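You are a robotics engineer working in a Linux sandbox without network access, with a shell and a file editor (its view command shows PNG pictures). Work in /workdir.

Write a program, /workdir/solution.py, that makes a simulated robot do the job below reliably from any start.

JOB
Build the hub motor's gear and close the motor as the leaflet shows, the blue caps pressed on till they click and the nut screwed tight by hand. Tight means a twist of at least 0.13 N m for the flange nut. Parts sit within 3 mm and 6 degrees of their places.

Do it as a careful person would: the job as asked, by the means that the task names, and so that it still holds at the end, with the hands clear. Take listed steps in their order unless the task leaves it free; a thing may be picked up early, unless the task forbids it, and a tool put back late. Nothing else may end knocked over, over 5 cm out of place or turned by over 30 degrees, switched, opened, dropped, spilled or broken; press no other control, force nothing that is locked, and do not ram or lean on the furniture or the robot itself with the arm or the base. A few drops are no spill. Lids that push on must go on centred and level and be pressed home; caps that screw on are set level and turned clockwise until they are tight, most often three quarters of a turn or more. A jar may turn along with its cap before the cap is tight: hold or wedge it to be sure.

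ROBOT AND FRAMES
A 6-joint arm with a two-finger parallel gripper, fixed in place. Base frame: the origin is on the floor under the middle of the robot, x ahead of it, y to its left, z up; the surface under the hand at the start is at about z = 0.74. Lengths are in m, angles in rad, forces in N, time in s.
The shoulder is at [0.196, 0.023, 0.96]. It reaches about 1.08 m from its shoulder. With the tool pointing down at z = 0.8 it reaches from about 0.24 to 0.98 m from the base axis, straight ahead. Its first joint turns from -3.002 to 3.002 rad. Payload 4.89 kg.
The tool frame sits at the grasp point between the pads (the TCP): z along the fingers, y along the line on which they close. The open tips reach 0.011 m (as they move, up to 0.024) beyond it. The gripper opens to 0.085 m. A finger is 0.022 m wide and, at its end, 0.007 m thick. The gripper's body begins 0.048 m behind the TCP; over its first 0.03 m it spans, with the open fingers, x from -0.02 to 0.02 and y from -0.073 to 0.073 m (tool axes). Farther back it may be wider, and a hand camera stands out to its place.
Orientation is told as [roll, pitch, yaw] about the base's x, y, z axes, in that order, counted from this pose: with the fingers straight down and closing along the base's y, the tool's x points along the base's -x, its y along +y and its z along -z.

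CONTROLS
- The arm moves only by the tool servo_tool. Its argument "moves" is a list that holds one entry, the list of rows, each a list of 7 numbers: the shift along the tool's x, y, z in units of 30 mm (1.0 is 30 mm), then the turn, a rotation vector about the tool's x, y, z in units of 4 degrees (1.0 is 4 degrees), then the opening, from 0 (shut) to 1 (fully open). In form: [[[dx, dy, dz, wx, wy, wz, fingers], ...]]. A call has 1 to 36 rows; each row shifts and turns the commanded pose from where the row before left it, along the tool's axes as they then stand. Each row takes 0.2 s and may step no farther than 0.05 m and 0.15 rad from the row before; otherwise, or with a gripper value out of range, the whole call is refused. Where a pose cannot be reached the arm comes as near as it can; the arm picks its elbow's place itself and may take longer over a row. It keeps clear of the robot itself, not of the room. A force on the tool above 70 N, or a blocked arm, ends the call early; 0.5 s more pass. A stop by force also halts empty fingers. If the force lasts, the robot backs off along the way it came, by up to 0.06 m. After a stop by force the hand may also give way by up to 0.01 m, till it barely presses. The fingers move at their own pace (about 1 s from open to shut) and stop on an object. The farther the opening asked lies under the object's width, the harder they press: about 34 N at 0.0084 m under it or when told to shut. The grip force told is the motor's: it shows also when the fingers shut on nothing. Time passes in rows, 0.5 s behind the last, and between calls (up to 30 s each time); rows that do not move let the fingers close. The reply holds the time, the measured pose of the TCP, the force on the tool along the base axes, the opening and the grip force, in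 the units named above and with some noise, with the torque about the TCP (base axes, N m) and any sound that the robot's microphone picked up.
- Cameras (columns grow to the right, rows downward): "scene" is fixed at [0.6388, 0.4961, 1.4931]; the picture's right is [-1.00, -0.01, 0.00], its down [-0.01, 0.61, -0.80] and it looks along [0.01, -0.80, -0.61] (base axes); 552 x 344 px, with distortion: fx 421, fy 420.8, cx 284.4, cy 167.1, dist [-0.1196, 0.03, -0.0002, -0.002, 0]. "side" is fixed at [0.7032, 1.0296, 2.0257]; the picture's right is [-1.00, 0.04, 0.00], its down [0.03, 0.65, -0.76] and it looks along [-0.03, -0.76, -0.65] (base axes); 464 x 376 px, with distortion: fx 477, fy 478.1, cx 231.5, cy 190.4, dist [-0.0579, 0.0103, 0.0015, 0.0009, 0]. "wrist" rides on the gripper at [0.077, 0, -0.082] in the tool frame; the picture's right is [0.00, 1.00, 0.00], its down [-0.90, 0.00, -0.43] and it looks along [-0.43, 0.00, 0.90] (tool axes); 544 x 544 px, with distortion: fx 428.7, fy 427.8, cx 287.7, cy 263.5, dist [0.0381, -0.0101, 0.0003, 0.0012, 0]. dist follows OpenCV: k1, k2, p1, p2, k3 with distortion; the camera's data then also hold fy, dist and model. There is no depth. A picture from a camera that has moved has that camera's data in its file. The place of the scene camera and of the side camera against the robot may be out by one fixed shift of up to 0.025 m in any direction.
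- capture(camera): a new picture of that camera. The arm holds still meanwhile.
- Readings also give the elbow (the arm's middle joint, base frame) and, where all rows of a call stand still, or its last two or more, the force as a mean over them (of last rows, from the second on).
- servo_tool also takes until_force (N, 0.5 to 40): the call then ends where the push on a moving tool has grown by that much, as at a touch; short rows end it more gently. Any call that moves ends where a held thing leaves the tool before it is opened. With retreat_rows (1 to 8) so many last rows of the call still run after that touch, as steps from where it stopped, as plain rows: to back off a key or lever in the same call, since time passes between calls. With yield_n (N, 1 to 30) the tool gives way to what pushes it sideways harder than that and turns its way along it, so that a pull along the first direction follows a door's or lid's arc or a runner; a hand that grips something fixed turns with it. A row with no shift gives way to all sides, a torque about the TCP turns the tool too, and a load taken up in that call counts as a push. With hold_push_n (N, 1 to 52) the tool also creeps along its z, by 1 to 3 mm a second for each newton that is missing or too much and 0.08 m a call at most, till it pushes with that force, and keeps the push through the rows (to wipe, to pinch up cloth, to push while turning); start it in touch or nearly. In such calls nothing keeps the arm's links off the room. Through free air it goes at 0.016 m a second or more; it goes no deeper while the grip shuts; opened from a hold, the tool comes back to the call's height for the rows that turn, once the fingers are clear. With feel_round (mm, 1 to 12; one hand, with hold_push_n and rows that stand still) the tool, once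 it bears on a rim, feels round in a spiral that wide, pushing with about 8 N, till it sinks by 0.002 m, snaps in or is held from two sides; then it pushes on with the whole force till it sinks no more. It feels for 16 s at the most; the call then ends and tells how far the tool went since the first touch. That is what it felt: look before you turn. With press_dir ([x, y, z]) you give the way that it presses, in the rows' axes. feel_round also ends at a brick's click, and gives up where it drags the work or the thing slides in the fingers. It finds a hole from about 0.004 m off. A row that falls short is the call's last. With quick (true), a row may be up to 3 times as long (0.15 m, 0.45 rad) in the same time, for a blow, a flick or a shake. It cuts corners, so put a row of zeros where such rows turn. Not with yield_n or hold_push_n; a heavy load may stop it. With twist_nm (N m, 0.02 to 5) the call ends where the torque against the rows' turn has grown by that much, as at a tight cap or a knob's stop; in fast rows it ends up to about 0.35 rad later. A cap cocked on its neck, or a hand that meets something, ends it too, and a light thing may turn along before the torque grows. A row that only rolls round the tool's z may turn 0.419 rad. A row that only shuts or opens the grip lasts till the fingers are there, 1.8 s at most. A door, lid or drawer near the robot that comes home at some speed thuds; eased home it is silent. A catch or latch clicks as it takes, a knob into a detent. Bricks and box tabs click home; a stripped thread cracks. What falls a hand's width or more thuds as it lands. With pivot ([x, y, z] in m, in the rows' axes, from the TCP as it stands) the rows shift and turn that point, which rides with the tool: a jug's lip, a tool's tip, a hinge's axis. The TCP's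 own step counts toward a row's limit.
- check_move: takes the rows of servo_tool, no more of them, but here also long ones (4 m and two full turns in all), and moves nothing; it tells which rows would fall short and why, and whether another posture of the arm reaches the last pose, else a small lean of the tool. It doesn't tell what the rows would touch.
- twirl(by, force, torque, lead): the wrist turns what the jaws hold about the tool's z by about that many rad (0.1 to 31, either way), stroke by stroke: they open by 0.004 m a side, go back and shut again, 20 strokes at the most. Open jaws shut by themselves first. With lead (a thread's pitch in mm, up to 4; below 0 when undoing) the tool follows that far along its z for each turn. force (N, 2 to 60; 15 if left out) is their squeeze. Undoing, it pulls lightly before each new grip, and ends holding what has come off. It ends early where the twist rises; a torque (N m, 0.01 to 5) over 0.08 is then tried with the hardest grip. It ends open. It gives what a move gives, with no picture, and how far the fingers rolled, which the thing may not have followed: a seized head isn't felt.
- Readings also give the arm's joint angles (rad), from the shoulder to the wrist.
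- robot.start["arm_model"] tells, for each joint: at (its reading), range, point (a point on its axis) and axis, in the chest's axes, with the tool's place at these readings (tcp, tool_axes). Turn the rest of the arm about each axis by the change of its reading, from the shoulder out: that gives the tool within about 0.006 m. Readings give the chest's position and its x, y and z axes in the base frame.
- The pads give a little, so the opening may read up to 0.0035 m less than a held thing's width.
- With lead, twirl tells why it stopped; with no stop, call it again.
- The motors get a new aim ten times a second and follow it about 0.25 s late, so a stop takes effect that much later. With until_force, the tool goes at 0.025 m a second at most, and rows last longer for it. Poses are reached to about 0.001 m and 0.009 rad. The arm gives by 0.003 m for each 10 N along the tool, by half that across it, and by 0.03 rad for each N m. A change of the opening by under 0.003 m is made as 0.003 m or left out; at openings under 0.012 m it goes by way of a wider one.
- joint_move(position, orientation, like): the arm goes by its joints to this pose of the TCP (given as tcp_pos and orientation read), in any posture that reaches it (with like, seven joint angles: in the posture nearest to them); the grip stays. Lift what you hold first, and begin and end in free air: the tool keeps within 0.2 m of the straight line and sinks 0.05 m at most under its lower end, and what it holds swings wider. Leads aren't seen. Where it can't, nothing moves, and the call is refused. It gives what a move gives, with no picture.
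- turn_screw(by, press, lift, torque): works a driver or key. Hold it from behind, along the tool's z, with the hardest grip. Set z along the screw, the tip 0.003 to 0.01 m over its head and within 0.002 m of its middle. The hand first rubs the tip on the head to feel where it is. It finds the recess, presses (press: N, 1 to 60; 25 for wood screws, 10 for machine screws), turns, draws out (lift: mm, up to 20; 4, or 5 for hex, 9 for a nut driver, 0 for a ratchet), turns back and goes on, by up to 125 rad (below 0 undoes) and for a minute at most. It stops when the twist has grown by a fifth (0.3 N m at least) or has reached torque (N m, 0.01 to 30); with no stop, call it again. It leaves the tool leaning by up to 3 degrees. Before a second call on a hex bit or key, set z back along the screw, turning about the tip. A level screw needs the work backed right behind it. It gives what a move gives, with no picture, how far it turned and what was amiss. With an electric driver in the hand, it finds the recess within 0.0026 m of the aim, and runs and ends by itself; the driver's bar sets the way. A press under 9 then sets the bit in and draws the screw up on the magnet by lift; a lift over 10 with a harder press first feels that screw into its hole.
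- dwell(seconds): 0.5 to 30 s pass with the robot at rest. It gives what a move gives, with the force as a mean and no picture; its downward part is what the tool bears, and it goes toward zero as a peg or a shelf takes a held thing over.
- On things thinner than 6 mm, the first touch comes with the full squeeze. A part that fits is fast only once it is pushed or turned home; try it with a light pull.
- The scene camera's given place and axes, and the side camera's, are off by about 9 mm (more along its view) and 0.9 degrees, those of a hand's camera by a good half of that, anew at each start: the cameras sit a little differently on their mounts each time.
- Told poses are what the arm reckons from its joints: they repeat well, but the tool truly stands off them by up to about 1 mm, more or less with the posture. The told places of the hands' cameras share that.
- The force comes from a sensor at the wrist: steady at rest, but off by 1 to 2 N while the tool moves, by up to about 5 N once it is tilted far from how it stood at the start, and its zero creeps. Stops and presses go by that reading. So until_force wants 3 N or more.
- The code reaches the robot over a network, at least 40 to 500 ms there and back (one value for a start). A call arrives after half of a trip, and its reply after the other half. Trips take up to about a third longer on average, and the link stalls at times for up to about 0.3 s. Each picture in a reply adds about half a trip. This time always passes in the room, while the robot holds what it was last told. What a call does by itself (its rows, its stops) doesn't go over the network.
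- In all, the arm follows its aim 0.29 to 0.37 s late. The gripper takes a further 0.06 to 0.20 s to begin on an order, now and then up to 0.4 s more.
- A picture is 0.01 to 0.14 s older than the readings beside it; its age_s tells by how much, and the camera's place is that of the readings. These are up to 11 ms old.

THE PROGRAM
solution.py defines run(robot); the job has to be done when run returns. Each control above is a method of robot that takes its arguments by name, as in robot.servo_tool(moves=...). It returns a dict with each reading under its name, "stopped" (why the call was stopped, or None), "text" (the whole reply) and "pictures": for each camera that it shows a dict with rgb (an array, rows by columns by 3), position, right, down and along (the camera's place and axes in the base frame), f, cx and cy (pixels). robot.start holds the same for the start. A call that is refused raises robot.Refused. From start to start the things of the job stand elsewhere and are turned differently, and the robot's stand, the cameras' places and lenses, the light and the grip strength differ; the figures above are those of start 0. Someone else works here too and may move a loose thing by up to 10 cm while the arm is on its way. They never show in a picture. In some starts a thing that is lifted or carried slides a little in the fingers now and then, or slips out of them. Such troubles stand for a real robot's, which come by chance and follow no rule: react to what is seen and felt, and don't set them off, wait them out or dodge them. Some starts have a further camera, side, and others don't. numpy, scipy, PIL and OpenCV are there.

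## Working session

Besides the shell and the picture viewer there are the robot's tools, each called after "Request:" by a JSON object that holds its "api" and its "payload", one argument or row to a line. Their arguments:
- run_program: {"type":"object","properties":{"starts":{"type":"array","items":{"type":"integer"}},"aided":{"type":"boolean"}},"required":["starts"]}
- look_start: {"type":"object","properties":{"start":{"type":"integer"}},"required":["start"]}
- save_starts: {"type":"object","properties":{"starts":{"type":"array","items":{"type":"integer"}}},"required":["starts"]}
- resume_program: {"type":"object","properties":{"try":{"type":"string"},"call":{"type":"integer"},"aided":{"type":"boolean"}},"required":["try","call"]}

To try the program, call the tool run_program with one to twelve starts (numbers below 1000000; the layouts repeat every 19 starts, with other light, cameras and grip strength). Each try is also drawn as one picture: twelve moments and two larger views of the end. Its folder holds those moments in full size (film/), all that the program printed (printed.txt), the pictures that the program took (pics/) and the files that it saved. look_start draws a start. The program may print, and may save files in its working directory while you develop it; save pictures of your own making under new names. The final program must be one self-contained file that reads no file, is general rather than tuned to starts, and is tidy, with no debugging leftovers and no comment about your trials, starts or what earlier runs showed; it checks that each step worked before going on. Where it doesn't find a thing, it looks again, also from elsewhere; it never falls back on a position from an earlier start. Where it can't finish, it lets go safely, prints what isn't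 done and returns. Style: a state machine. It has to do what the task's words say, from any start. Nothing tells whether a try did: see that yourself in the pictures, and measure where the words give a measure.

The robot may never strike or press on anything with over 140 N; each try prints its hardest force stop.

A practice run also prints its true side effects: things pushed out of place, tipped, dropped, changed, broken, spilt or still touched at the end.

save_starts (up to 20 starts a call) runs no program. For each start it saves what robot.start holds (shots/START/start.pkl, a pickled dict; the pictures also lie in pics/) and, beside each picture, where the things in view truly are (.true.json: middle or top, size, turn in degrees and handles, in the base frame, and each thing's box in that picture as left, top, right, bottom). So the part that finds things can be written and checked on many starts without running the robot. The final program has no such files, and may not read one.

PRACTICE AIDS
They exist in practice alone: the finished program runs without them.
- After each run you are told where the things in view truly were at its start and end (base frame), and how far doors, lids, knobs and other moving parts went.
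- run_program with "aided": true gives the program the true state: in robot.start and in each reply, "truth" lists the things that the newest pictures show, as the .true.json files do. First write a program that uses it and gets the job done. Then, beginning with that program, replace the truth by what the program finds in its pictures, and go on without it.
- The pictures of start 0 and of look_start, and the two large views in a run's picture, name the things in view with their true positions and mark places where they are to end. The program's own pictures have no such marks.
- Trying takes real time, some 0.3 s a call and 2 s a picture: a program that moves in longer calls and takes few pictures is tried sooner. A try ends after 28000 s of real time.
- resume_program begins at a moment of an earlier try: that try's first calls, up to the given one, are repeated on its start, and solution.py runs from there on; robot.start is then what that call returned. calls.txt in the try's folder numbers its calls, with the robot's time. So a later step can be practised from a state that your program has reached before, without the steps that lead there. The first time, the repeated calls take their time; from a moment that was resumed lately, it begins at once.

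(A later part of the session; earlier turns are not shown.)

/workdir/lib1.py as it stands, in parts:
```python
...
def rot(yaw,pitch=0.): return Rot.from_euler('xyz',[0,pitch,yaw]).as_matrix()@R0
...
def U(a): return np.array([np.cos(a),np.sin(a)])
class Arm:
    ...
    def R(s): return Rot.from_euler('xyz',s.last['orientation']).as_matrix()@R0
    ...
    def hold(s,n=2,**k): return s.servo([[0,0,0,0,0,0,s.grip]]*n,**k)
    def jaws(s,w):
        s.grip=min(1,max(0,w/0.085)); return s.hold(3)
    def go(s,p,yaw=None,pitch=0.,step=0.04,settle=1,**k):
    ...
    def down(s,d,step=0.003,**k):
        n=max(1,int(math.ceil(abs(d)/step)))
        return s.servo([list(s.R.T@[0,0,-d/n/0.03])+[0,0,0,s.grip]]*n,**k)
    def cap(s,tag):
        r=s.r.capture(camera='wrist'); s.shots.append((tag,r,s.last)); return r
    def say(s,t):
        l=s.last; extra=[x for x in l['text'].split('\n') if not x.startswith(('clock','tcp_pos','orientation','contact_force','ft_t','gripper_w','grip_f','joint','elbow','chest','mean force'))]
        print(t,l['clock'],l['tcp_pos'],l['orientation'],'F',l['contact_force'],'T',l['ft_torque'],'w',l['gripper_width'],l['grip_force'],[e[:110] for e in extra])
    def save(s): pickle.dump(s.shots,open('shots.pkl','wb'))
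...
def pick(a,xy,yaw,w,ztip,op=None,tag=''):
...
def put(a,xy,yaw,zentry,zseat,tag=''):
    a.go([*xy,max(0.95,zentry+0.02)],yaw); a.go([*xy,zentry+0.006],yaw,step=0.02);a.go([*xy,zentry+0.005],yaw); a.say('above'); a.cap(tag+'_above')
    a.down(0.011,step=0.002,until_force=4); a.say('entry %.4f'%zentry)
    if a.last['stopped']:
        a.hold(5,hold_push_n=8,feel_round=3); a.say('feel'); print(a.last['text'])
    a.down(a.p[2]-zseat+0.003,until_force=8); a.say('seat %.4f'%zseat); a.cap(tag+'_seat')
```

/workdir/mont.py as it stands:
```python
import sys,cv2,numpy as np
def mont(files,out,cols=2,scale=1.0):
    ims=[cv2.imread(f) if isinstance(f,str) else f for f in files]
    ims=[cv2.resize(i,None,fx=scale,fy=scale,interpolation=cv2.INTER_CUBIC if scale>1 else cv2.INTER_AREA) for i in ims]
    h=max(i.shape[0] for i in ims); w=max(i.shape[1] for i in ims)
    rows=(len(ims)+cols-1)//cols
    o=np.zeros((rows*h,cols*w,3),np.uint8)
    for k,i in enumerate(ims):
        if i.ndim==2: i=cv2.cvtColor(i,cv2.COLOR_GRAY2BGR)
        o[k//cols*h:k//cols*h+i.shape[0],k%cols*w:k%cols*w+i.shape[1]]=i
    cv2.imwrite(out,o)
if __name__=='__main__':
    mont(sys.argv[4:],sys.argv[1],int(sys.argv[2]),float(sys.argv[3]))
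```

Request:
{"api": "run_program", "payload": {
  "starts": [0],
  "aided": true
}}

```text
start 0: the program ran to its end; ended at 82 s after 57 calls; force stops 0; side effects: none; picture: runs/006_start0/film.png
truly, at the start (base frame, m): planet carrier middle [0.828, -0.262, 0.754], turned -133.0 degrees; sun gear middle [0.778, -0.194, 0.751], turned -133.0 degrees; planet gear middle [0.918, -0.157, 0.746], turned -8.0 degrees; planet gear middle [0.837, -0.106, 0.746], turned 93.0 degrees; planet gear middle [0.979, -0.183, 0.746], turned -134.0 degrees; ring gear middle [0.53, -0.396, 0.746], turned -105.0 degrees; motor cover middle [0.453, -0.585, 0.763], turned 96.0 degrees; axle spacer middle [0.536, -0.203, 0.746], turned -176.0 degrees; pin cap middle [0.74, -0.049, 0.745], turned 153.0 degrees; pin cap middle [0.625, -0.114, 0.745], turned -104.0 degrees; pin cap middle [0.756, -0.147, 0.745], turned 61.0 degrees; flange nut middle [0.583, -0.296, 0.747], turned -107.0 degrees
truly, at the end (base frame, m): planet carrier middle [0.692, -0.338, 0.82], turned -135.0 degrees; sun gear middle [0.686, -0.332, 0.826], turned -103.0 degrees; planet gear middle [0.918, -0.157, 0.746], turned -8.0 degrees; planet gear middle [0.837, -0.106, 0.746], turned 93.0 degrees; planet gear middle [0.979, -0.183, 0.746], turned -134.0 degrees; ring gear middle [0.53, -0.396, 0.746], turned -105.0 degrees; motor cover middle [0.453, -0.585, 0.763], turned 96.0 degrees; axle spacer middle [0.536, -0.203, 0.746], turned -176.0 degrees; pin cap middle [0.74, -0.049, 0.745], turned 153.0 degrees; pin cap middle [0.625, -0.114, 0.745], turned -104.0 degrees; pin cap middle [0.756, -0.147, 0.745], turned 61.0 degrees; flange nut middle [0.583, -0.296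, 0.747], turned -107.0 degrees; hub motor leaflet middle [0.843, -0.514, 0.873], turned -137.0 degrees
[0.5999, -0.2004, 0.9497] [ 0.5475 -0.1458  1.0308] [ 0.2976 -0.3058 -0.9044]
[0.5999, -0.2004, 0.9497] [ 0.5475 -0.1458  1.0308] [ 0.2975 -0.3057 -0.9044]
[0.5993, -0.1995, 0.9497] [ 0.5464 -0.145   1.0307] [ 0.2977 -0.3054 -0.9045]
[0.5993, -0.1996, 0.9497] [ 0.5464 -0.145   1.0307] [ 0.2976 -0.3054 -0.9045]
[0.5993, -0.1996, 0.9497] [ 0.5464 -0.145   1.0307] [ 0.2976 -0.3054 -0.9045]
[0.5993, -0.1996, 0.9497] [ 0.5464 -0.145   1.0307] [ 0.2976 -0.3054 -0.9045]
at part 23.8 [0.8436, -0.276, 0.7667] [-0.002, 0.0, -0.726] F [-0.6, 0.5, 0.7] T [-0.06, -0.09, 0.01] w 0.0336 0.0 []
gripped 25.9 [0.8436, -0.276, 0.7668] [-0.002, 0.0, -0.726] F [-0.1, 0.2, 0.9] T [-0.01, -0.09, -0.01] w 0.02 34.2 []
lifted 28.0 [0.8435, -0.276, 0.81] [0.005, 0.002, -0.726] F [0.3, -0.1, -1.2] T [-0.01, 0.0, -0.01] w 0.02 33.5 []
above 35.0 [0.7065, -0.352, 0.9206] [-0.005, 0.002, -0.791] F [0.4, 0.5, -1.3] T [-0.1, 0.0, 0.0] w 0.02 34.5 []
entry 0.9155 37.4 [0.7066, -0.3522, 0.9098] [-0.005, 0.004, -0.791] F [0.0, 0.6, -1.2] T [-0.12, -0.04, 0.0] w 0.02 34.0 []
seat 0.8320 43.7 [0.7065, -0.3525, 0.836] [-0.005, 0.002, -0.789] F [0.0, 0.7, -2.7] T [-0.16, -0.12, 0.09] w 0.02 34.3 ['stopped in row 27: the force on the tool changed by as much as was asked; the commanded pose now lies on the r']
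open 45.7 [0.7056, -0.3518, 0.8371] [-0.004, 0.004, -0.791] F [-0.8, 3.2, 0.0] T [-0.01, -0.08, -0.02] w 0.0239 0.1 []
[{'name': 'planet carrier', 'centre': [0.692, -0.338, 0.82], 'size': [0.097, 0.084, 0.029], 'yaw': -135.0, 'tilt': 0, 'foot_top_z': [0.806, 0.835]}]
at part 58.7 [0.778, -0.1945, 0.7777] [0.0, -0.002, -0.784] F [-0.2, 0.1, 0.6] T [-0.01, -0.03, 0.02] w 0.0405 0.0 []
gripped 60.8 [0.778, -0.1945, 0.7778] [0.0, -0.002, -0.784] F [-0.1, -0.2, 0.7] T [0.02, -0.01, 0.01] w 0.0196 33.5 []
lifted 62.6 [0.779, -0.1944, 0.8102] [0.0, -0.002, -0.784] F [0.1, 0.2, -0.8] T [-0.02, 0.01, 0.0] w 0.0196 33.8 []
above 69.5 [0.6871, -0.3323, 0.932] [-0.002, 0.002, -0.258] F [0.1, -0.2, 0.2] T [0.04, -0.01, 0.02] w 0.0196 34.3 []
entry 0.9269 72.0 [0.687, -0.3325, 0.9207] [-0.002, 0.002, -0.258] F [-0.4, 0.5, 0.5] T [-0.03, 0.0, 0.01] w 0.0196 33.2 []
seat 0.8524 77.6 [0.6866, -0.3326, 0.8531] [-0.002, 0.0, -0.258] F [-2.5, 1.8, 7.8] T [0.04, -0.02, 0.03] w 0.0196 34.1 []
open 80.3 [0.6866, -0.3326, 0.8531] [-0.002, 0.002, -0.258] F [0.1, 0.1, 0.7] T [-0.02, 0.0, 0.02] w 0.0265 0.0 []
```

```bash
cd /workdir; cat > show.py <<'EOF'
import sys,pickle,numpy as np,cv2
from mont import mont
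run=sys.argv[1]; pats=sys.argv[2].split(','); cols=int(sys.argv[3]); sc=float(sys.argv[4])
sh=pickle.load(open(f'runs/{run}/shots.pkl','rb')); ims=[]
for s in sh:
    if any(p in s[0] for p in pats):
        im=(255*(s[1]['pictures']['wrist']['rgb'][:,:,::-1]/255.)**0.7).astype(np.uint8).copy()
        cv2.putText(im,s[0],(5,22),0,0.7,(0,255,255),2); ims.append(im)
mont(ims,'v/a.png',cols,sc)
EOF
python3 show.py 006_start0 car,sun 4 0.75
python3 -c "
import pickle,cv2,numpy as np
sh=pickle.load(open('runs/006_start0/shots.pkl','rb'))
g=[cv2.GaussianBlur(s[1]['pictures']['wrist']['rgb'][150:320,150:400].mean(2).astype(np.float32),(0,0),1) for s in sh[:6]]
for i in range(6): print(cv2.findTransformECC(g[0],g[i],np.eye(2,3,dtype=np.float32),cv2.MOTION_TRANSLATION)[1][:,2], sh[i][2]['joint angles'])
"
```

```text
[-3.4080256e-09  8.4005114e-09] [-0.59, 0.267, 0.0, 1.775, 2.037, 1.569, 0.208]
[-0.00363273  0.00742569] [-0.59, 0.267, 0.0, 1.775, 2.037, 1.569, 0.208]
[0.21982439 1.4454961 ] [-0.59, 0.264, 0.0, 1.778, 2.039, 1.569, 0.209]
[0.19383721 1.4703737 ] [-0.59, 0.264, 0.0, 1.778, 2.039, 1.569, 0.209]
[0.21544617 1.469554  ] [-0.59, 0.264, 0.0, 1.778, 2.039, 1.569, 0.209]
[0.1943714 1.442483 ] [-0.59, 0.264, 0.0, 1.778, 2.039, 1.569, 0.209]
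```

View /workdir/v/a.png

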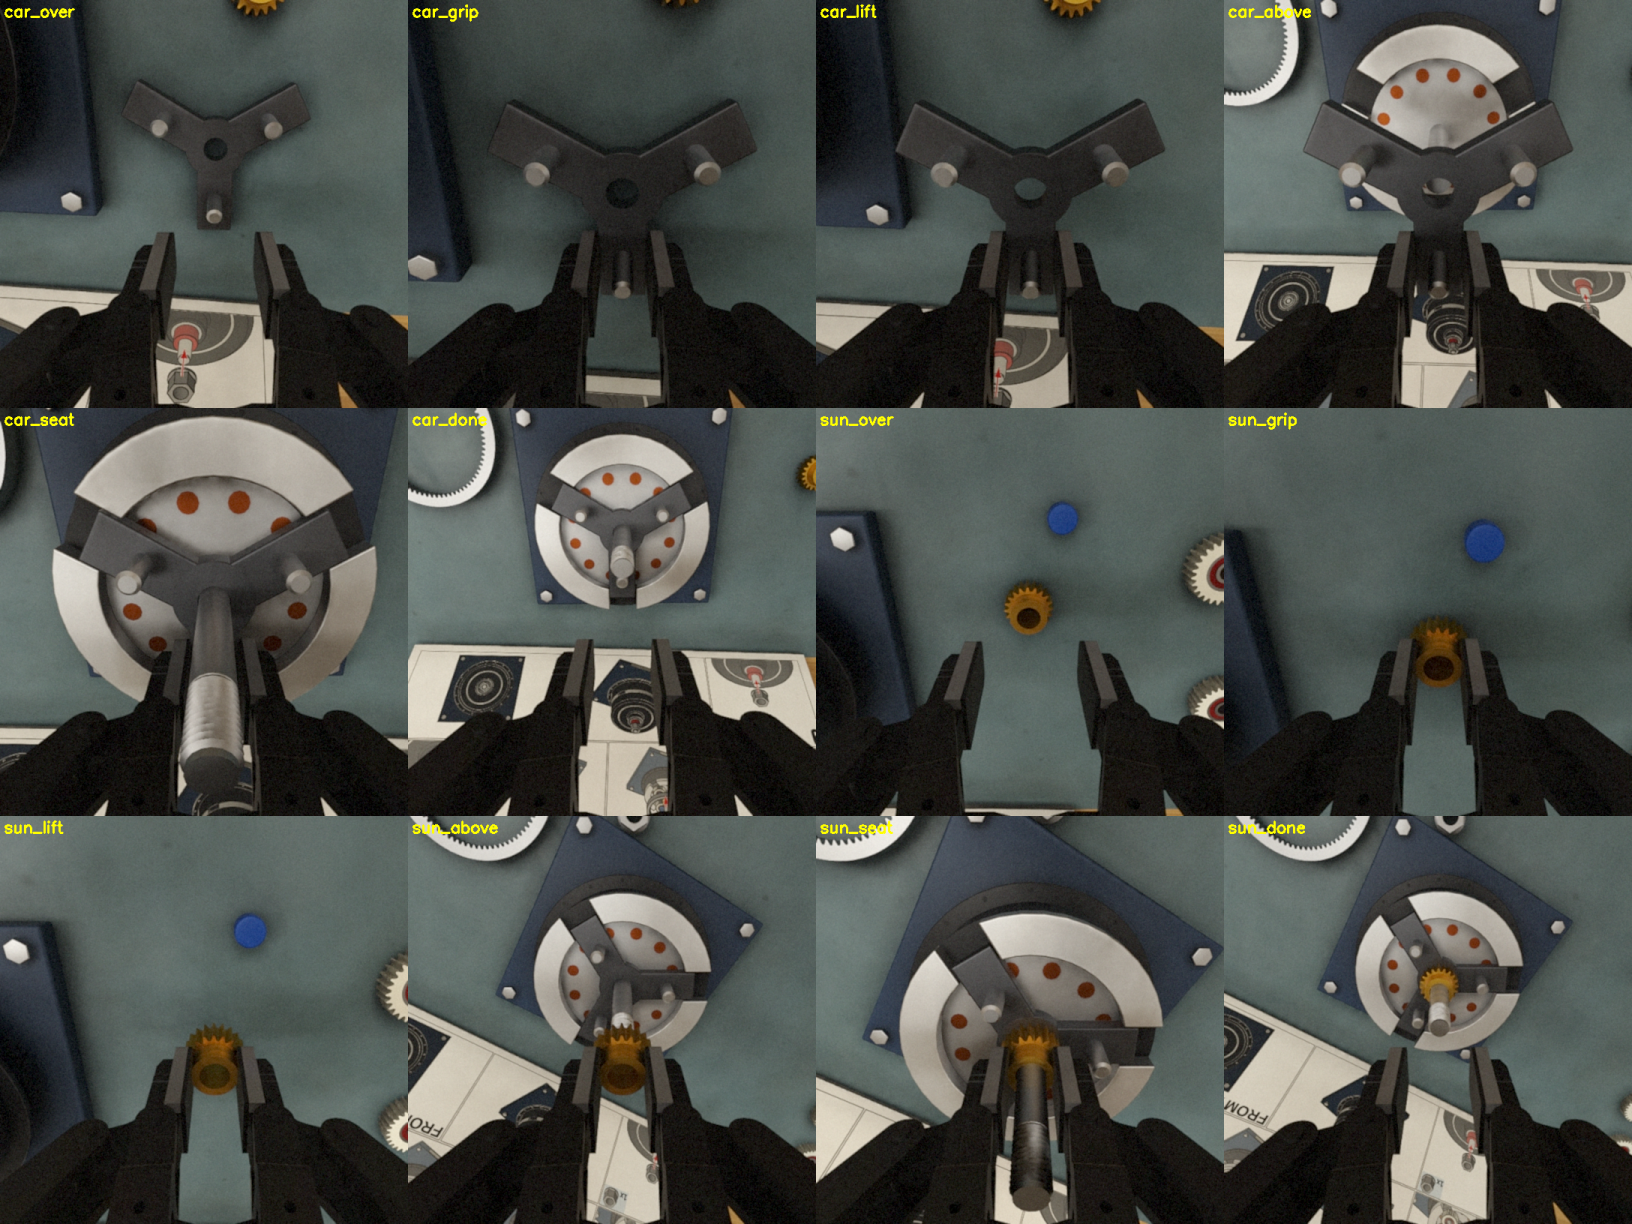

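```bash
cd /workdir; tail -2 runs/006_start0/calls.txt; cat lib1.py > solution.py; cat >> solution.py <<'EOF'
def run(robot):
    a=Arm(robot)
    pl=[(0.8378,-0.106),(0.9185,-0.157),(0.979,-0.183)]
    caps=[(0.7405,-0.0493),(0.625,-0.114),(0.756,-0.147)]
    yaws=np.radians([-45,-105,15]); dirs=np.radians([-45,75,195])
    for k in range(3):
        if k==2:
            xy=np.array(pl[k]); yaw=-0.2; pit=-0.2
            a.jaws(0.05); a.go([0.9,-0.183,0.95],yaw,pit); R=rot(yaw,pit)
            p=np.r_[xy,0.7445]-R[:,2]*0.023
            a.go(p+[0,0,0.05],yaw,pit); a.cap('far_over'); a.go(p,yaw,pit,until_force=6); a.say('far'); a.jaws(0); a.say('grip'); a.go(p+[0,0,0.03],yaw,pit)
            p[0]-=0.09; a.go(p+[0,0,0.03],yaw,pit);  a.go(p-[0,0,0.002],yaw,pit,until_force=4); a.say('down'); a.jaws(0.05); a.go(p+[0,0,0.05],yaw,pit)
            pl[k]=(pl[k][0]-0.09,pl[k][1])
        z=pick(a,pl[k],-0.5,0.035,0.7425,tag='pl%d'%k)
        put(a,M+0.03*U(dirs[k]),yaws[k],z-0.74+0.8345,z-0.74+0.8145,'pl%d'%k)
        a.jaws(0.044); a.say('open'); a.go([*a.p[:2],0.95]); r=a.cap('pl_done')
    print([t for t in r['truth'] if t['centre'][2]>0.8])
    for k in range(3):
        z=pick(a,caps[k],-0.5,0.015,0.743,tag='cap%d'%k)
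        put(a,M+0.03*U(dirs[k]),yaws[k],z-0.74+0.8345,z-0.74+0.8265,'cap%d'%k)
        for f in (15,25):
            a.down(0.006,step=0.001,until_force=f-6); a.say('push')
        a.jaws(0.024); a.say('open'); a.go([*a.p[:2],0.88]); r=a.cap('cap_mid')
        print([(t['centre'],t['foot_top_z'],t['tilt']) for t in r['truth'] if t['centre'][2]>0.8 and t['name']=='pin cap'])
        a.jaws(0); a.go([*(M+0.03*U(dirs[k])),0.87],yaws[k]); a.down(0.02,step=0.002,until_force=5); a.say('touch')
        a.down(0.025,step=0.002,until_force=40); a.say('press')
        a.go([*a.p[:2],0.95]); r=a.cap('cap_done')
        print([(t['centre'],t['foot_top_z'],t['tilt']) for t in r['truth'] if t['centre'][2]>0.8 and t['name']=='pin cap'])
    a.save()
EOF
```

```text
56 82.0 s servo_tool
57 82.3 s capture
```

Request:
{"api": "resume_program", "payload": {
  "try": "006_start0",
  "call": 56,
  "aided": true
}}

```text
start 0: the program ran to its end; ended at 357 s after 169 calls; force stops 0; side effects: none; picture: runs/007_start0/film.png
truly, at the start (base frame, m): planet carrier middle [0.828, -0.262, 0.754], turned -133.0 degrees; sun gear middle [0.778, -0.194, 0.751], turned -133.0 degrees; planet gear middle [0.918, -0.157, 0.746], turned -8.0 degrees; planet gear middle [0.837, -0.106, 0.746], turned 93.0 degrees; planet gear middle [0.979, -0.183, 0.746], turned -134.0 degrees; ring gear middle [0.53, -0.396, 0.746], turned -105.0 degrees; motor cover middle [0.453, -0.585, 0.763], turned 96.0 degrees; axle spacer middle [0.536, -0.203, 0.746], turned -176.0 degrees; pin cap middle [0.74, -0.049, 0.745], turned 153.0 degrees; pin cap middle [0.625, -0.114, 0.745], turned -104.0 degrees; pin cap middle [0.756, -0.147, 0.745], turned 61.0 degrees; flange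 nut middle [0.583, -0.296, 0.747], turned -107.0 degrees
truly, at the end (base frame, m): planet carrier middle [0.692, -0.338, 0.82], turned -135.0 degrees; sun gear middle [0.686, -0.332, 0.826], turned -103.0 degrees; planet gear middle [0.694, -0.304, 0.821], turned -84.0 degrees; planet gear middle [0.707, -0.353, 0.821], turned 76.0 degrees; planet gear middle [0.657, -0.34, 0.821], turned -90.0 degrees; ring gear middle [0.53, -0.396, 0.746], turned -105.0 degrees; motor cover middle [0.453, -0.585, 0.763], turned 96.0 degrees; axle spacer middle [0.536, -0.203, 0.746], turned -176.0 degrees; pin cap middle [0.707, -0.354, 0.833], turned 137.0 degrees; pin cap middle [0.693, -0.303, 0.833], turned 180.0 degrees; pin cap middle [0.657, -0.34, 0.833], turned 105.0 degrees; flange nut middle [0.583, -0.296, 0.747], turned -107.0 degrees; hub motor leaflet middle [0.843, -0.514, 0.873], turned -137.0 degrees
 ['stopped in row 6: the force on the tool changed by as much as was asked; the commanded pose now lies on the ro']
feel 336.5 [0.6565, -0.34, 0.8563] [-0.007, -0.014, 0.262] F [2.0, 0.3, 2.1] T [-0.02, 0.07, 0.0] w 0.0147 33.8 ['the tool went since the first touch: [-0.0014, 0.0, -0.004]', 'stopped in row 5: it sank and bears again, or is held from two sides; the commanded pose is now the measured o']
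clock: 336.5
tcp_pos: [0.6565, -0.34, 0.8563]
orientation: [-0.007, -0.014, 0.262]
contact_force: [2.0, 0.3, 2.1]
mean force: [-0.7, 0.7, 8.21]
ft_torque: [-0.02, 0.07, 0.0]
gripper_width: 0.0147
grip_force: 33.8
joint angles: [-0.717, 0.602, 0.0, 1.543, 2.159, 1.564, -0.979]
elbow: [0.246, -0.1532, 1.3099]
joints allow a turn about the tool's z of: [4.014, -2.094]
the tool went since the first touch: [-0.0014, 0.0, -0.004]
chest position: [0.0001, -0.0001, 0.9602]
chest axes: [[1.0, -0.0001, 0.0], [0.0001, 1.0, 0.0], [0.0, 0.0, 1.0]]
stopped in row 5: it sank and bears again, or is held from two sides; the commanded pose is now the measured one
seat 0.8540 338.0 [0.6565, -0.34, 0.8563] [-0.007, -0.012, 0.261] F [0.9, 0.3, 2.0] T [-0.06, 0.08, -0.01] w 0.0147 33.7 ['stopped in row 2: the force on the tool changed by as much as was asked; the commanded pose now lies on the ro']
push 340.4 [0.6567, -0.3402, 0.8563] [-0.007, -0.012, 0.261] F [0.8, 0.0, 1.9] T [-0.02, 0.07, -0.01] w 0.0147 33.5 ['stopped in row 6: the force on the tool changed by as much as was asked; the commanded pose now lies on the ro']
push 342.5 [0.6569, -0.3402, 0.8561] [-0.009, -0.014, 0.262] F [-1.6, 2.5, 13.6] T [-0.02, 0.12, 0.0] w 0.0147 33.7 []
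open 344.8 [0.6569, -0.3402, 0.8563] [-0.007, -0.012, 0.262] F [0.6, 0.4, 1.2] T [-0.06, 0.06, -0.01] w 0.0239 0.1 []
[([0.707, -0.353, 0.833], [0.828, 0.838], 0), ([0.693, -0.303, 0.833], [0.828, 0.838], 0), ([0.657, -0.34, 0.834], [0.829, 0.84], 0)]
touch 351.8 [0.6577, -0.3401, 0.8634] [0.003, 0.002, 0.262] F [0.1, 0.6, 2.0] T [-0.06, 0.01, 0.01] w 0.0 24.3 ['stopped in row 6: the force on the tool changed by as much as was asked; the commanded pose now lies on the ro']
press 355.2 [0.6579, -0.3402, 0.8622] [0.003, 0.002, 0.262] F [-1.1, 1.4, 5.0] T [0.0, -0.06, 0.02] w 0.0 23.8 ['heard: snap', 'stopped in row 13: the force on the tool changed by as much as was asked; the commanded pose now lies on the r']
[([0.707, -0.354, 0.833], [0.828, 0.838], 0), ([0.693, -0.303, 0.833], [0.828, 0.838], 0), ([0.657, -0.34, 0.833], [0.828, 0.838], 0)]
```

```bash
cd /workdir; grep -v '^\(clock\|tcp_pos\|orient\|contact\|mean\|ft_\|grip_f\|gripper_w\|joint\|elbow\|chest\|the tool\|stopped\)' runs/007_start0/printed.txt | sed 's/the force on the tool changed by as much as was asked.*r.\]/FORCE/' | cut -c1-260; tail -2 runs/007_start0/calls.txt; python3 show.py 007_start0 pl1,pl_done,cap1,cap_done 4 0.7
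```

```text
at part 93.3 [0.8381, -0.1063, 0.7657] [-0.001, -0.002, -0.496] F [0.0, 0.5, 0.8] T [-0.06, -0.01, 0.01] w 0.0515 0.1 []
gripped 95.4 [0.8382, -0.1063, 0.7658] [0.0, -0.002, -0.501] F [0.0, 0.5, 0.9] T [-0.07, -0.02, 0.02] w 0.034 33.7 []
lifted 97.4 [0.8376, -0.1053, 0.8103] [-0.005, 0.005, -0.503] F [0.0, 0.1, 0.0] T [0.0, 0.0, -0.01] w 0.034 33.6 []
above 105.5 [0.7084, -0.3535, 0.8648] [0.0, 0.0, -0.785] F [0.1, 0.1, 0.0] T [-0.01, 0.0, 0.01] w 0.034 33.2 []
entry 0.8602 107.9 [0.7082, -0.3536, 0.854] [0.0, 0.0, -0.785] F [-0.1, 0.3, 0.2] T [-0.04, -0.04, 0.02] w 0.034 33.6 []
seat 0.8402 110.1 [0.7082, -0.3538, 0.8408] [0.0, -0.002, -0.785] F [-1.7, 1.3, 7.0] T [0.01, 0.03, 0.01] w 0.034 34.3 []
open 112.6 [0.7082, -0.3539, 0.8409] [0.0, 0.0, -0.785] F [0.1, 0.2, 0.6] T [-0.03, 0.0, 0.01] w 0.0439 0.1 []
at part 126.1 [0.9189, -0.1576, 0.7662] [0.002, -0.002, -0.496] F [0.1, 0.4, 1.0] T [-0.04, 0.01, 0.02] w 0.0508 0.1 []
gripped 128.3 [0.9189, -0.1576, 0.7663] [0.002, -0.002, -0.503] F [-0.3, 0.1, 1.2] T [0.0, -0.04, 0.01] w 0.034 34.2 []
lifted 130.3 [0.9181, -0.1569, 0.8101] [0.002, -0.002, -0.503] F [-0.3, 0.1, -0.1] T [-0.01, -0.04, -0.01] w 0.034 34.5 []
above 139.4 [0.695, -0.3038, 0.865] [-0.002, -0.002, -1.834] F [0.0, 0.2, 0.8] T [-0.03, -0.01, 0.0] w 0.034 33.4 []
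entry 0.8602 141.8 [0.6948, -0.3038, 0.8548] [-0.003, -0.003, -1.834] F [-2.9, 0.5, 1.4] T [-0.04, 0.01, 0.0] w 0.034 33.6 []
seat 0.8402 144.2 [0.6947, -0.3042, 0.8411] [-0.002, -0.002, -1.834] F [0.2, 0.1, 1.1] T [-0.01, 0.02, 0.01] w 0.034 33.7 ['stopped in row 6: the force on the tool changed by as much as was asked; the commanded pose now lies on the ro']
open 146.5 [0.6947, -0.3042, 0.8411] [-0.002, -0.002, -1.834] F [0.2, 0.0, 0.9] T [-0.02, 0.0, 0.01] w 0.0439 0.1 []
far 159.3 [0.9745, -0.1823, 0.767] [0.003, -0.201, -0.201] F [0.4, 0.5, 1.0] T [-0.07, 0.05, -0.02] w 0.0499 0.0 []
grip 161.4 [0.9746, -0.1819, 0.7669] [-0.005, -0.195, -0.199] F [0.2, 0.5, 0.7] T [-0.08, 0.02, -0.03] w 0.034 33.9 []
down 166.8 [0.8847, -0.1819, 0.7669] [0.004, -0.199, -0.201] F [0.2, 0.9, 4.2] T [-0.05, 0.09, -0.02] w 0.034 33.8 []
at part 180.8 [0.8892, -0.183, 0.7657] [-0.005, 0.006, -0.505] F [0.0, 0.5, 1.2] T [-0.07, -0.02, 0.01] w 0.0499 0.1 []
gripped 182.9 [0.8892, -0.183, 0.766] [-0.005, 0.005, -0.498] F [0.0, 0.0, 1.3] T [-0.01, -0.01, 0.01] w 0.034 33.7 []
lifted 184.9 [0.8891, -0.1827, 0.8103] [0.0, -0.002, -0.497] F [0.2, 0.4, 0.1] T [-0.05, 0.01, 0.0] w 0.034 34.1 []
above 193.0 [0.6579, -0.3409, 0.8655] [-0.004, 0.002, 0.26] F [-0.2, 0.0, 0.8] T [0.0, -0.04, 0.03] w 0.034 33.7 []
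entry 0.8602 195.6 [0.658, -0.3408, 0.8545] [-0.004, 0.002, 0.26] F [-0.6, 0.2, 0.9] T [-0.01, -0.09, 0.01] w 0.034 33.6 []
seat 0.8402 198.2 [0.6578, -0.3407, 0.8408] [-0.004, 0.002, 0.26] F [-0.4, -0.1, 1.2] T [0.0, -0.06, 0.01] w 0.034 33.6 ['stopped in row 6: the force on the tool changed by as much as was asked; the commanded pose now lies on the ro']
open 200.4 [0.6578, -0.3407, 0.8408] [-0.004, 0.002, 0.269] F [-0.3, -0.2, 0.5] T [0.02, -0.05, 0.01] w 0.0444 0.0 []
[{'name': 'planet carrier', 'centre': [0.692, -0.338, 0.82], 'size': [0.097, 0.084, 0.029], 'yaw': -135.0, 'tilt': 0, 'foot_top_z': [0.806, 0.835]}, {'name': 'sun gear', 'centre': [0.686, -0.332, 0.826], 'size': [0.024, 0.024, 0.022], 'yaw': -103.0, 'tilt': 0,
at part 213.7 [0.7406, -0.0491, 0.7678] [0.001, -0.002, -0.498] F [-0.1, 0.3, 1.4] T [-0.04, -0.02, -0.01] w 0.0315 0.1 []
gripped 215.8 [0.7407, -0.0491, 0.7679] [-0.002, 0.004, -0.503] F [0.1, 0.5, 1.2] T [-0.07, 0.0, 0.0] w 0.0147 34.0 []
lifted 217.8 [0.7409, -0.049, 0.8099] [0.0, -0.002, -0.498] F [-0.2, -0.4, 0.4] T [0.07, -0.03, 0.01] w 0.0147 33.6 []
above 226.2 [0.7085, -0.3537, 0.8671] [0.0, 0.0, -0.787] F [-0.2, 0.2, 0.5] T [-0.03, -0.05, 0.01] w 0.0147 34.3 []
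entry 0.8620 228.6 [0.7085, -0.3538, 0.8567] [0.0, -0.002, -0.787] F [-0.1, 0.6, 3.4] T [-0.06, 0.0, 0.02] w 0.0147 33.8 []
seat 0.8540 230.1 [0.7087, -0.354, 0.8567] [0.0, 0.0, -0.787] F [0.1, 0.1, 2.3] T [-0.05, -0.04, 0.03] w 0.0147 33.9 ['stopped in row 2: the force on the tool changed by as much as was asked; the commanded pose now lies on the ro']
push 232.4 [0.7087, -0.3541, 0.8567] [0.0, 0.0, -0.787] F [0.2, 0.4, 2.2] T [-0.08, 0.0, 0.02] w 0.0147 33.4 ['stopped in row 6: the force on the tool changed by as much as was asked; the commanded pose now lies on the ro']
push 234.5 [0.7088, -0.354, 0.8564] [-0.002, -0.005, -0.787] F [-1.9, 0.4, 12.6] T [-0.11, 0.02, 0.03] w 0.0147 34.0 []
open 237.0 [0.7087, -0.354, 0.8567] [-0.002, -0.003, -0.787] F [-0.1, 0.3, 0.6] T [-0.04, -0.03, 0.03] w 0.0239 0.1 []
[([0.708, -0.353, 0.834], [0.829, 0.84], 0)]
touch 243.7 [0.708, -0.3535, 0.8634] [0.005, 0.002, -0.787] F [0.2, -0.1, 1.7] T [-0.01, 0.0, 0.01] w 0.0 23.6 ['stopped in row 6: the force on the tool changed by as much as was asked; the commanded pose now lies on the ro']
press 247.1 [0.7079, -0.3535, 0.8626] [0.003, 0.0, -0.787] F [-2.5, 0.5, 5.7] T [0.04, 0.09, 0.01] w 0.0 23.9 ['heard: snap', 'stopped in row 13: FORCE
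[([0.708, -0.353, 0.833], [0.828, 0.838], 0)]
at part 260.7 [0.625, -0.1141, 0.7678] [0.002, 0.002, -0.497] F [0.1, 0.3, 1.5] T [-0.03, 0.01, 0.03] w 0.0308 0.1 []
gripped 262.7 [0.625, -0.114, 0.7678] [0.002, 0.002, -0.497] F [0.0, 0.5, 1.4] T [-0.06, -0.01, 0.02] w 0.0147 33.9 []
lifted 264.7 [0.6251, -0.1138, 0.81] [0.002, 0.0, -0.506] F [-0.6, 0.3, 1.0] T [-0.04, -0.09, -0.01] w 0.0147 34.4 []
above 273.6 [0.6949, -0.3035, 0.867] [0.0, 0.0, -1.833] F [-0.2, 0.8, 1.6] T [-0.11, -0.05, 0.02] w 0.0147 33.7 []
entry 0.8620 276.0 [0.6948, -0.3031, 0.8605] [0.0, 0.0, -1.833] F [-0.2, 0.4, 1.5] T [-0.02, -0.02, 0.03] w 0.0147 33.1 ['stopped in row 6: the force on the tool changed by as much as was asked; the commanded pose now lies on the ro']
feel 282.1 [0.6931, -0.3017, 0.8566] [0.014, -0.011, -1.834] F [0.9, -1.0, 2.6] T [-0.03, -0.04, 0.01] w 0.0147 34.0 ['the tool went since the first touch: [-0.0016, 0.0017, 0.0001]', 'stopped in row 5: it sank and bears again, or is held from two sides; the c
seat 0.8540 283.6 [0.6931, -0.3018, 0.8566] [0.014, -0.009, -1.834] F [0.5, 0.1, 2.6] T [-0.02, 0.03, 0.02] w 0.0147 33.9 ['stopped in row 2: the force on the tool changed by as much as was asked; the commanded pose now lies on the ro']
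push 285.9 [0.6934, -0.3021, 0.8566] [0.014, -0.009, -1.834] F [0.2, 0.2, 2.9] T [-0.04, -0.02, 0.01] w 0.0147 33.7 ['stopped in row 6: the force on the tool changed by as much as was asked; the commanded pose now lies on the ro']
push 288.0 [0.6935, -0.3023, 0.8566] [0.018, -0.01, -1.834] F [-1.2, 1.7, 13.5] T [0.04, 0.07, 0.01] w 0.0147 33.5 []
open 290.4 [0.6935, -0.3023, 0.8568] [0.014, -0.008, -1.834] F [0.0, 0.2, 1.2] T [-0.02, -0.01, 0.03] w 0.0239 0.2 []
[([0.707, -0.353, 0.833], [0.828, 0.838], 0), ([0.693, -0.303, 0.834], [0.829, 0.84], 0)]
touch 297.5 [0.6946, -0.3038, 0.8637] [0.002, -0.002, -1.834] F [0.3, 0.2, 2.0] T [-0.04, 0.02, 0.02] w 0.0 24.3 ['stopped in row 7: the force on the tool changed by as much as was asked; the commanded pose now lies on the ro']
press 300.8 [0.6951, -0.304, 0.8622] [-0.004, 0.004, -1.836] F [-1.4, 1.5, 4.5] T [-0.08, 0.04, 0.0] w 0.0 24.4 ['heard: snap', 'stopped in row 13: FORCE
[([0.707, -0.353, 0.833], [0.828, 0.838], 0), ([0.694, -0.303, 0.833], [0.828, 0.838], 0)]
at part 315.1 [0.7567, -0.1472, 0.7671] [0.002, 0.0, -0.499] F [-0.6, 0.6, 1.3] T [-0.07, -0.09, 0.01] w 0.0308 0.1 []
gripped 317.1 [0.7567, -0.1472, 0.7673] [0.002, 0.0, -0.499] F [-0.7, 0.5, 1.6] T [-0.07, -0.13, 0.01] w 0.0147 33.7 []
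lifted 319.2 [0.7558, -0.1466, 0.8102] [-0.01, 0.0, -0.499] F [0.0, 0.3, 1.1] T [-0.03, -0.02, 0.01] w 0.0147 34.1 []
above 327.2 [0.658, -0.3403, 0.867] [0.002, -0.005, 0.26] F [0.0, 0.6, 1.3] T [-0.08, -0.02, 0.02] w 0.0147 33.7 []
entry 0.8620 329.4 [0.6579, -0.3401, 0.8607] [0.002, -0.003, 0.26] F [-0.3, 0.3, 1.5] T [0.0, -0.03, 0.0] w 0.0147 34.1 ['stopped in row 6: the force on the tool changed by as much as was asked; the commanded pose now lies on the ro']
feel 336.5 [0.6565, -0.34, 0.8563] [-0.007, -0.014, 0.262] F [2.0, 0.3, 2.1] T [-0.02, 0.07, 0.0] w 0.0147 33.8 ['the tool went since the first touch: [-0.0014, 0.0, -0.004]', 'stopped in row 5: it sank and bears again, or is held from two sides; the commanded
seat 0.8540 338.0 [0.6565, -0.34, 0.8563] [-0.007, -0.012, 0.261] F [0.9, 0.3, 2.0] T [-0.06, 0.08, -0.01] w 0.0147 33.7 ['stopped in row 2: the force on the tool changed by as much as was asked; the commanded pose now lies on the ro']
push 340.4 [0.6567, -0.3402, 0.8563] [-0.007, -0.012, 0.261] F [0.8, 0.0, 1.9] T [-0.02, 0.07, -0.01] w 0.0147 33.5 ['stopped in row 6: the force on the tool changed by as much as was asked; the commanded pose now lies on the ro']
push 342.5 [0.6569, -0.3402, 0.8561] [-0.009, -0.014, 0.262] F [-1.6, 2.5, 13.6] T [-0.02, 0.12, 0.0] w 0.0147 33.7 []
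open 344.8 [0.6569, -0.3402, 0.8563] [-0.007, -0.012, 0.262] F [0.6, 0.4, 1.2] T [-0.06, 0.06, -0.01] w 0.0239 0.1 []
[([0.707, -0.353, 0.833], [0.828, 0.838], 0), ([0.693, -0.303, 0.833], [0.828, 0.838], 0), ([0.657, -0.34, 0.834], [0.829, 0.84], 0)]
touch 351.8 [0.6577, -0.3401, 0.8634] [0.003, 0.002, 0.262] F [0.1, 0.6, 2.0] T [-0.06, 0.01, 0.01] w 0.0 24.3 ['stopped in row 6: the force on the tool changed by as much as was asked; the commanded pose now lies on the ro']
press 355.2 [0.6579, -0.3402, 0.8622] [0.003, 0.002, 0.262] F [-1.1, 1.4, 5.0] T [0.0, -0.06, 0.02] w 0.0 23.8 ['heard: snap', 'stopped in row 13: FORCE
[([0.707, -0.354, 0.833], [0.828, 0.838], 0), ([0.693, -0.303, 0.833], [0.828, 0.838], 0), ([0.657, -0.34, 0.833], [0.828, 0.838], 0)]
224 356.9 s servo_tool
225 357.1 s capture
```

View /workdir/v/a.png

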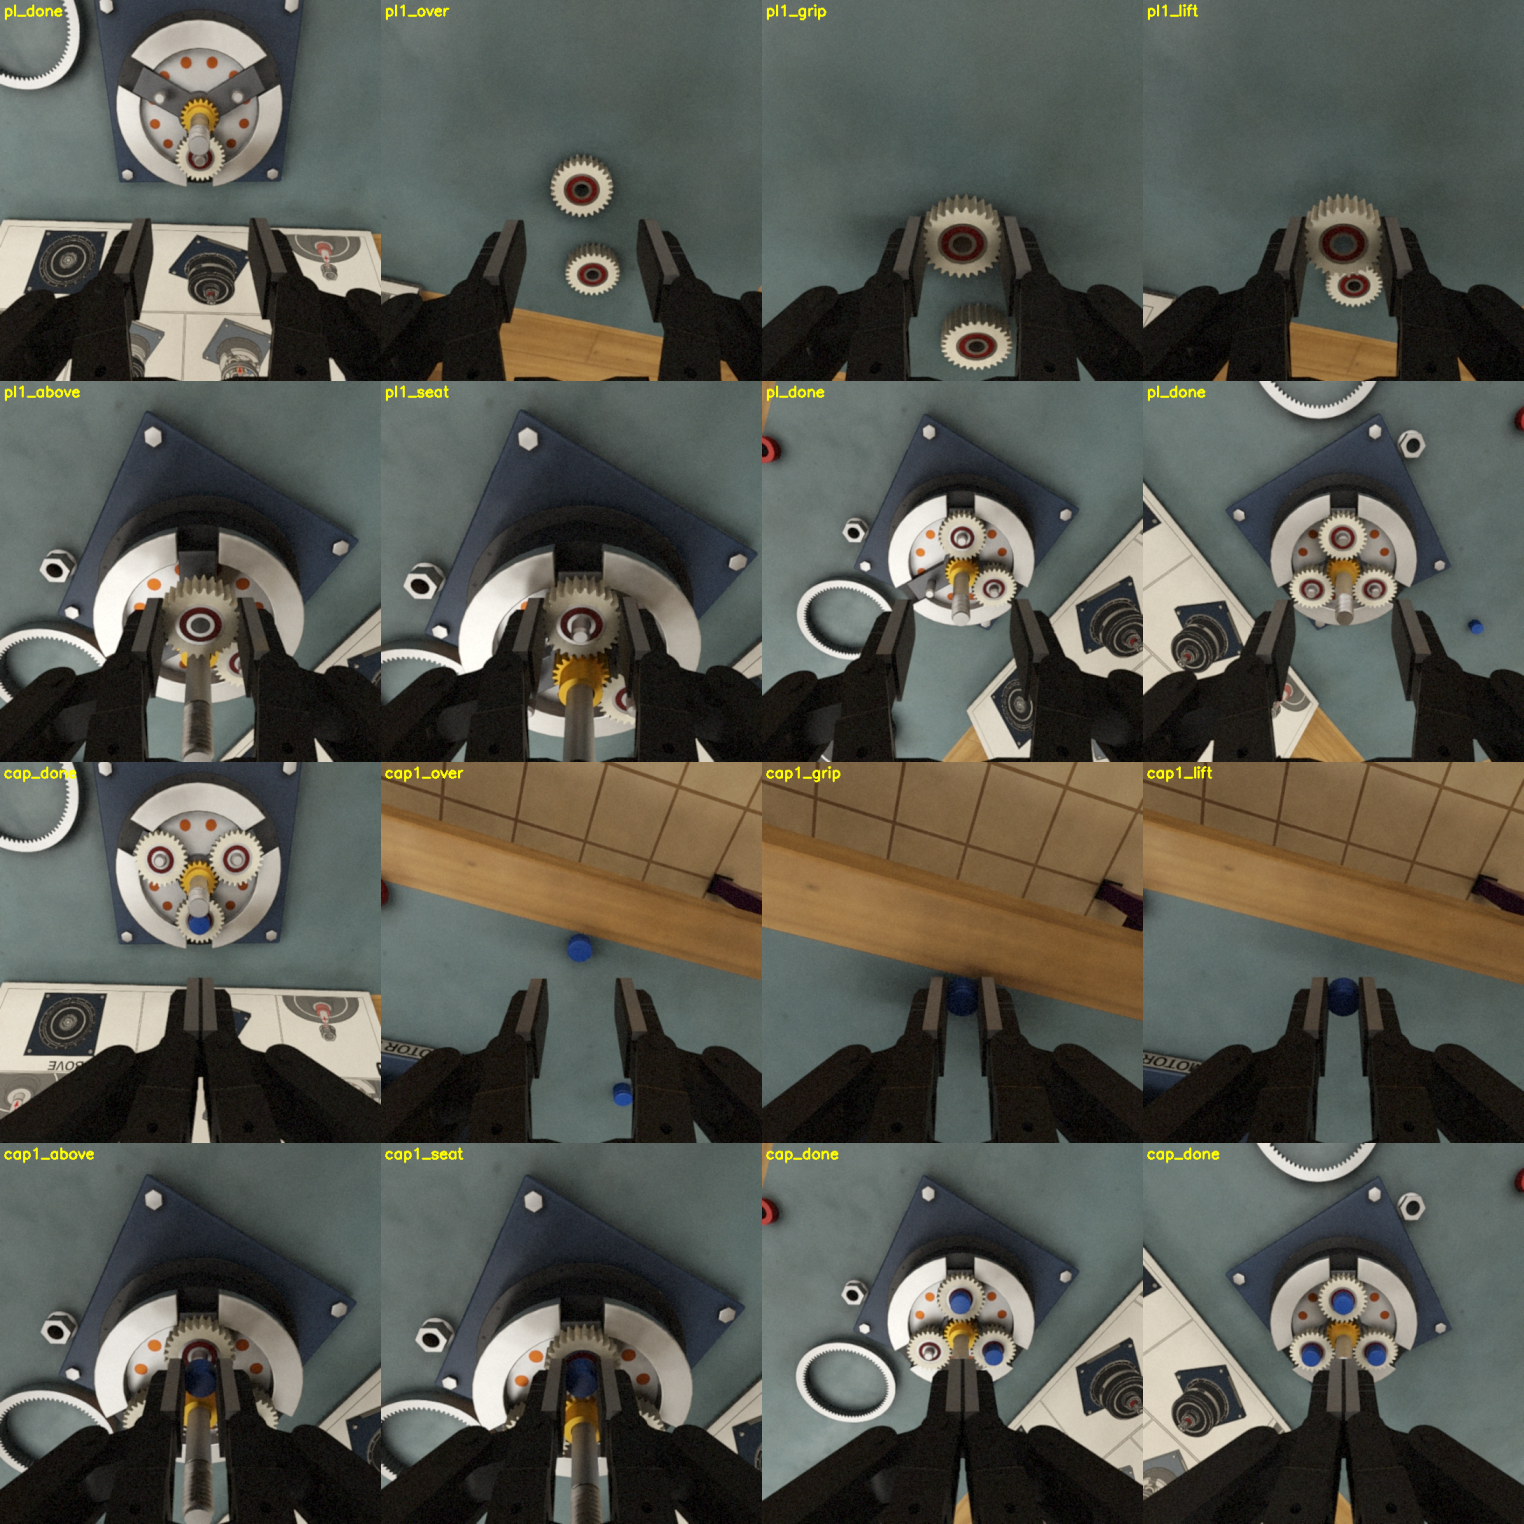

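```bash
cd /workdir; sed -i "s/\[e\[:110\] for e in extra\]/[e.replace('the force on the tool changed by as much as was asked','FORCE').split('; the commanded')[0][:200] for e in extra]/; s/; print(a.last\['text'\])//" lib1.py; cat lib1.py > solution.py; cat >> solution.py <<'EOF'
def tr(r,n): print([(t['centre'],t['foot_top_z'],t['tilt'],t['yaw']) for t in r['truth'] if t['name']==n])
def run(robot):
    a=Arm(robot)
    c=np.array([0.5303,-0.3963]); yaw=np.radians(-75)
    # wall on the tool's +y side of the centre
    z=pick(a,c+0.052*U(yaw-np.pi/2),yaw,0.009,0.742,op=0.026,tag='ring')
    yaw=np.radians(-15)
    put(a,M+0.052*U(yaw-np.pi/2),yaw,z-0.74+0.8265,z-0.74+0.8145,'ring')
    a.jaws(0.018); a.say('open'); a.go([*a.p[:2],0.96]); r=a.cap('ring_done'); tr(r,'ring gear')
    yaw=NOTCH
    z=pick(a,[0.4532,-0.5857],yaw,0.035,0.770,op=0.056,tag='cov')
    a.go([*a.p[:2],0.98])
    put(a,M,yaw,z-0.74+0.889,z-0.74+0.8145,'cov') if False else None
    a.go([*M,0.98],yaw); a.go([*M,z-0.74+0.875],yaw,until_force=6); a.cap('cov_above'); a.say('above')
    a.down(0.065,step=0.003,until_force=6); a.say('down, seat %.4f'%(z-0.74+0.8145)); a.cap('cov_seat')
    if a.p[2]>z-0.74+0.8175:
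        a.hold(5,hold_push_n=8,feel_round=3); a.say('feel'); a.down(0.05,step=0.003,until_force=8); a.say('down')
    a.jaws(0.05); a.say('open'); a.go([*a.p[:2],0.98]); r=a.cap('cov_done'); tr(r,'motor cover')
    z=pick(a,[0.5368,-0.2033],yaw,0.022,0.743,op=0.04,tag='sp')
    put(a,M,yaw,z-0.74+0.889,z-0.74+0.8595,'sp')
    a.jaws(0.032); a.say('open'); a.go([*a.p[:2],0.98]); r=a.cap('sp_done'); tr(r,'axle spacer')
    z=pick(a,[0.5836,-0.2961],np.radians(-17),0.019,0.7435,op=0.03,tag='nut')
    a.go([*M,0.95],yaw); a.go([*M,z-0.74+0.894],yaw); a.cap('nut_above'); a.say('above')
    a.down(0.012,step=0.001,until_force=4); a.say('touch %.4f'%(z-0.74+0.889)); r=a.cap('nut_seat'); tr(r,'flange nut')
    a.save()
EOF
```

```text
(no output)
```

Request:
{"api": "resume_program", "payload": {
  "try": "007_start0",
  "call": 224,
  "aided": true
}}

```text
start 0: the program ran to its end; ended at 489 s after 83 calls; force stops 0; side effects: none; picture: runs/008_start0/film.png
truly, at the start (base frame, m): planet carrier middle [0.828, -0.262, 0.754], turned -133.0 degrees; sun gear middle [0.778, -0.194, 0.751], turned -133.0 degrees; planet gear middle [0.918, -0.157, 0.746], turned -8.0 degrees; planet gear middle [0.837, -0.106, 0.746], turned 93.0 degrees; planet gear middle [0.979, -0.183, 0.746], turned -134.0 degrees; ring gear middle [0.53, -0.396, 0.746], turned -105.0 degrees; motor cover middle [0.453, -0.585, 0.763], turned 96.0 degrees; axle spacer middle [0.536, -0.203, 0.746], turned -176.0 degrees; pin cap middle [0.74, -0.049, 0.745], turned 153.0 degrees; pin cap middle [0.625, -0.114, 0.745], turned -104.0 degrees; pin cap middle [0.756, -0.147, 0.745], turned 61.0 degrees; flange nut middle [0.583, -0.296, 0.747], turned -107.0 degrees
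truly, at the end (base frame, m): planet carrier middle [0.692, -0.338, 0.82], turned -135.0 degrees; planet gear middle [0.694, -0.303, 0.821], turned -83.0 degrees; planet gear middle [0.708, -0.353, 0.821], turned 76.0 degrees; planet gear middle [0.658, -0.34, 0.821], turned -86.0 degrees; ring gear middle [0.687, -0.333, 0.822], turned -49.0 degrees; motor cover middle [0.687, -0.332, 0.838], turned 96.0 degrees; axle spacer middle [0.686, -0.332, 0.866], turned -176.0 degrees; flange nut middle [0.58, -0.301, 0.747], turned -107.0 degrees; hub motor leaflet middle [0.843, -0.514, 0.873], turned -137.0 degrees
 0.822], [0.815, 0.828], 0, -49.0)]
at part 410.7 [0.4534, -0.586, 0.7933] [0.0, 0.0, -0.782] F [0.2, 0.1, 1.3] T [-0.01, 0.03, 0.02] w 0.0557 0.1 []
gripped 412.8 [0.4534, -0.5861, 0.7934] [-0.004, -0.003, -0.789] F [-0.1, 0.8, 1.5] T [-0.14, 0.22, -0.04] w 0.0357 32.9 []
lifted 414.7 [0.4533, -0.5852, 0.8095] [0.003, 0.002, -0.778] F [0.1, 0.0, -1.8] T [0.01, 0.0, -0.01] w 0.0357 33.2 []
above 424.2 [0.6867, -0.3324, 0.9289] [-0.007, 0.0, -0.789] F [-0.3, 0.7, -1.0] T [-0.09, -0.07, 0.01] w 0.0357 33.1 []
down, seat 0.8677 429.9 [0.6874, -0.3332, 0.869] [0.0, 0.003, -0.789] F [0.1, 0.2, -0.2] T [-0.09, 0.0, 0.02] w 0.0357 33.2 ['stopped in row 22: FORCE']
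open 432.1 [0.6875, -0.3332, 0.8691] [0.002, 0.003, -0.789] F [0.0, 0.3, 1.3] T [-0.05, -0.02, 0.0] w 0.0499 0.0 []
[([0.687, -0.332, 0.838], [0.816, 0.861], 0, 96.0)]
at part 445.0 [0.5373, -0.203, 0.7672] [-0.003, 0.002, -0.782] F [0.1, 0.7, 1.5] T [-0.08, -0.01, 0.01] w 0.0405 0.1 []
gripped 447.4 [0.5372, -0.2029, 0.7674] [0.0, -0.002, -0.789] F [0.2, 0.6, 1.3] T [-0.03, 0.01, 0.0] w 0.0221 34.1 []
lifted 449.4 [0.5367, -0.2035, 0.81] [0.0, -0.002, -0.789] F [-0.3, 0.6, 0.8] T [-0.08, -0.06, 0.0] w 0.0221 33.5 []
above 456.6 [0.6867, -0.3324, 0.9211] [0.0, -0.002, -0.789] F [0.1, 0.3, 0.7] T [-0.03, -0.01, 0.02] w 0.0221 34.1 []
entry 0.9163 459.1 [0.6866, -0.3322, 0.9106] [0.0, -0.002, -0.789] F [0.2, 0.6, 0.4] T [-0.08, 0.01, 0.02] w 0.0221 33.5 []
seat 0.8868 461.9 [0.6869, -0.3329, 0.8879] [0.0, -0.002, -0.789] F [-0.3, 0.2, 1.8] T [-0.03, -0.08, 0.01] w 0.0221 33.5 ['stopped in row 9: FORCE']
open 464.1 [0.6869, -0.3329, 0.888] [0.0, -0.002, -0.789] F [-0.4, 0.2, 1.4] T [-0.03, -0.05, 0.02] w 0.0315 0.1 []
[([0.686, -0.332, 0.866], [0.86, 0.872], 0, -176.0)]
at part 476.0 [0.5831, -0.2969, 0.7778] [-0.005, -0.002, -0.297] F [-0.4, 0.3, 2.1] T [-0.1, -0.01, 0.0] w 0.0292 0.1 ['stopped in row 1: FORCE']
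gripped 477.9 [0.5838, -0.2961, 0.7781] [-0.007, 0.007, -0.295] F [-0.6, 1.4, 3.1] T [-0.08, 0.05, 0.0] w 0.0 24.4 []
lifted 479.4 [0.583, -0.2961, 0.8085] [0.005, -0.002, -0.303] F [-0.2, -0.1, 0.5] T [0.01, -0.04, 0.0] w 0.0 26.1 ['stopped in row 3: the held thing left the tool']
above 484.9 [0.6869, -0.3325, 0.922] [-0.004, -0.003, -0.787] F [-0.4, 0.7, 0.7] T [-0.09, -0.07, 0.03] w 0.0 25.8 []
touch 0.9169 488.3 [0.6866, -0.3329, 0.9142] [-0.004, -0.003, -0.787] F [0.1, 0.5, 1.8] T [-0.07, -0.02, 0.03] w 0.0 25.7 ['stopped in row 12: FORCE']
[([0.58, -0.301, 0.747], [0.74, 0.754], 0, -107.0)]
```

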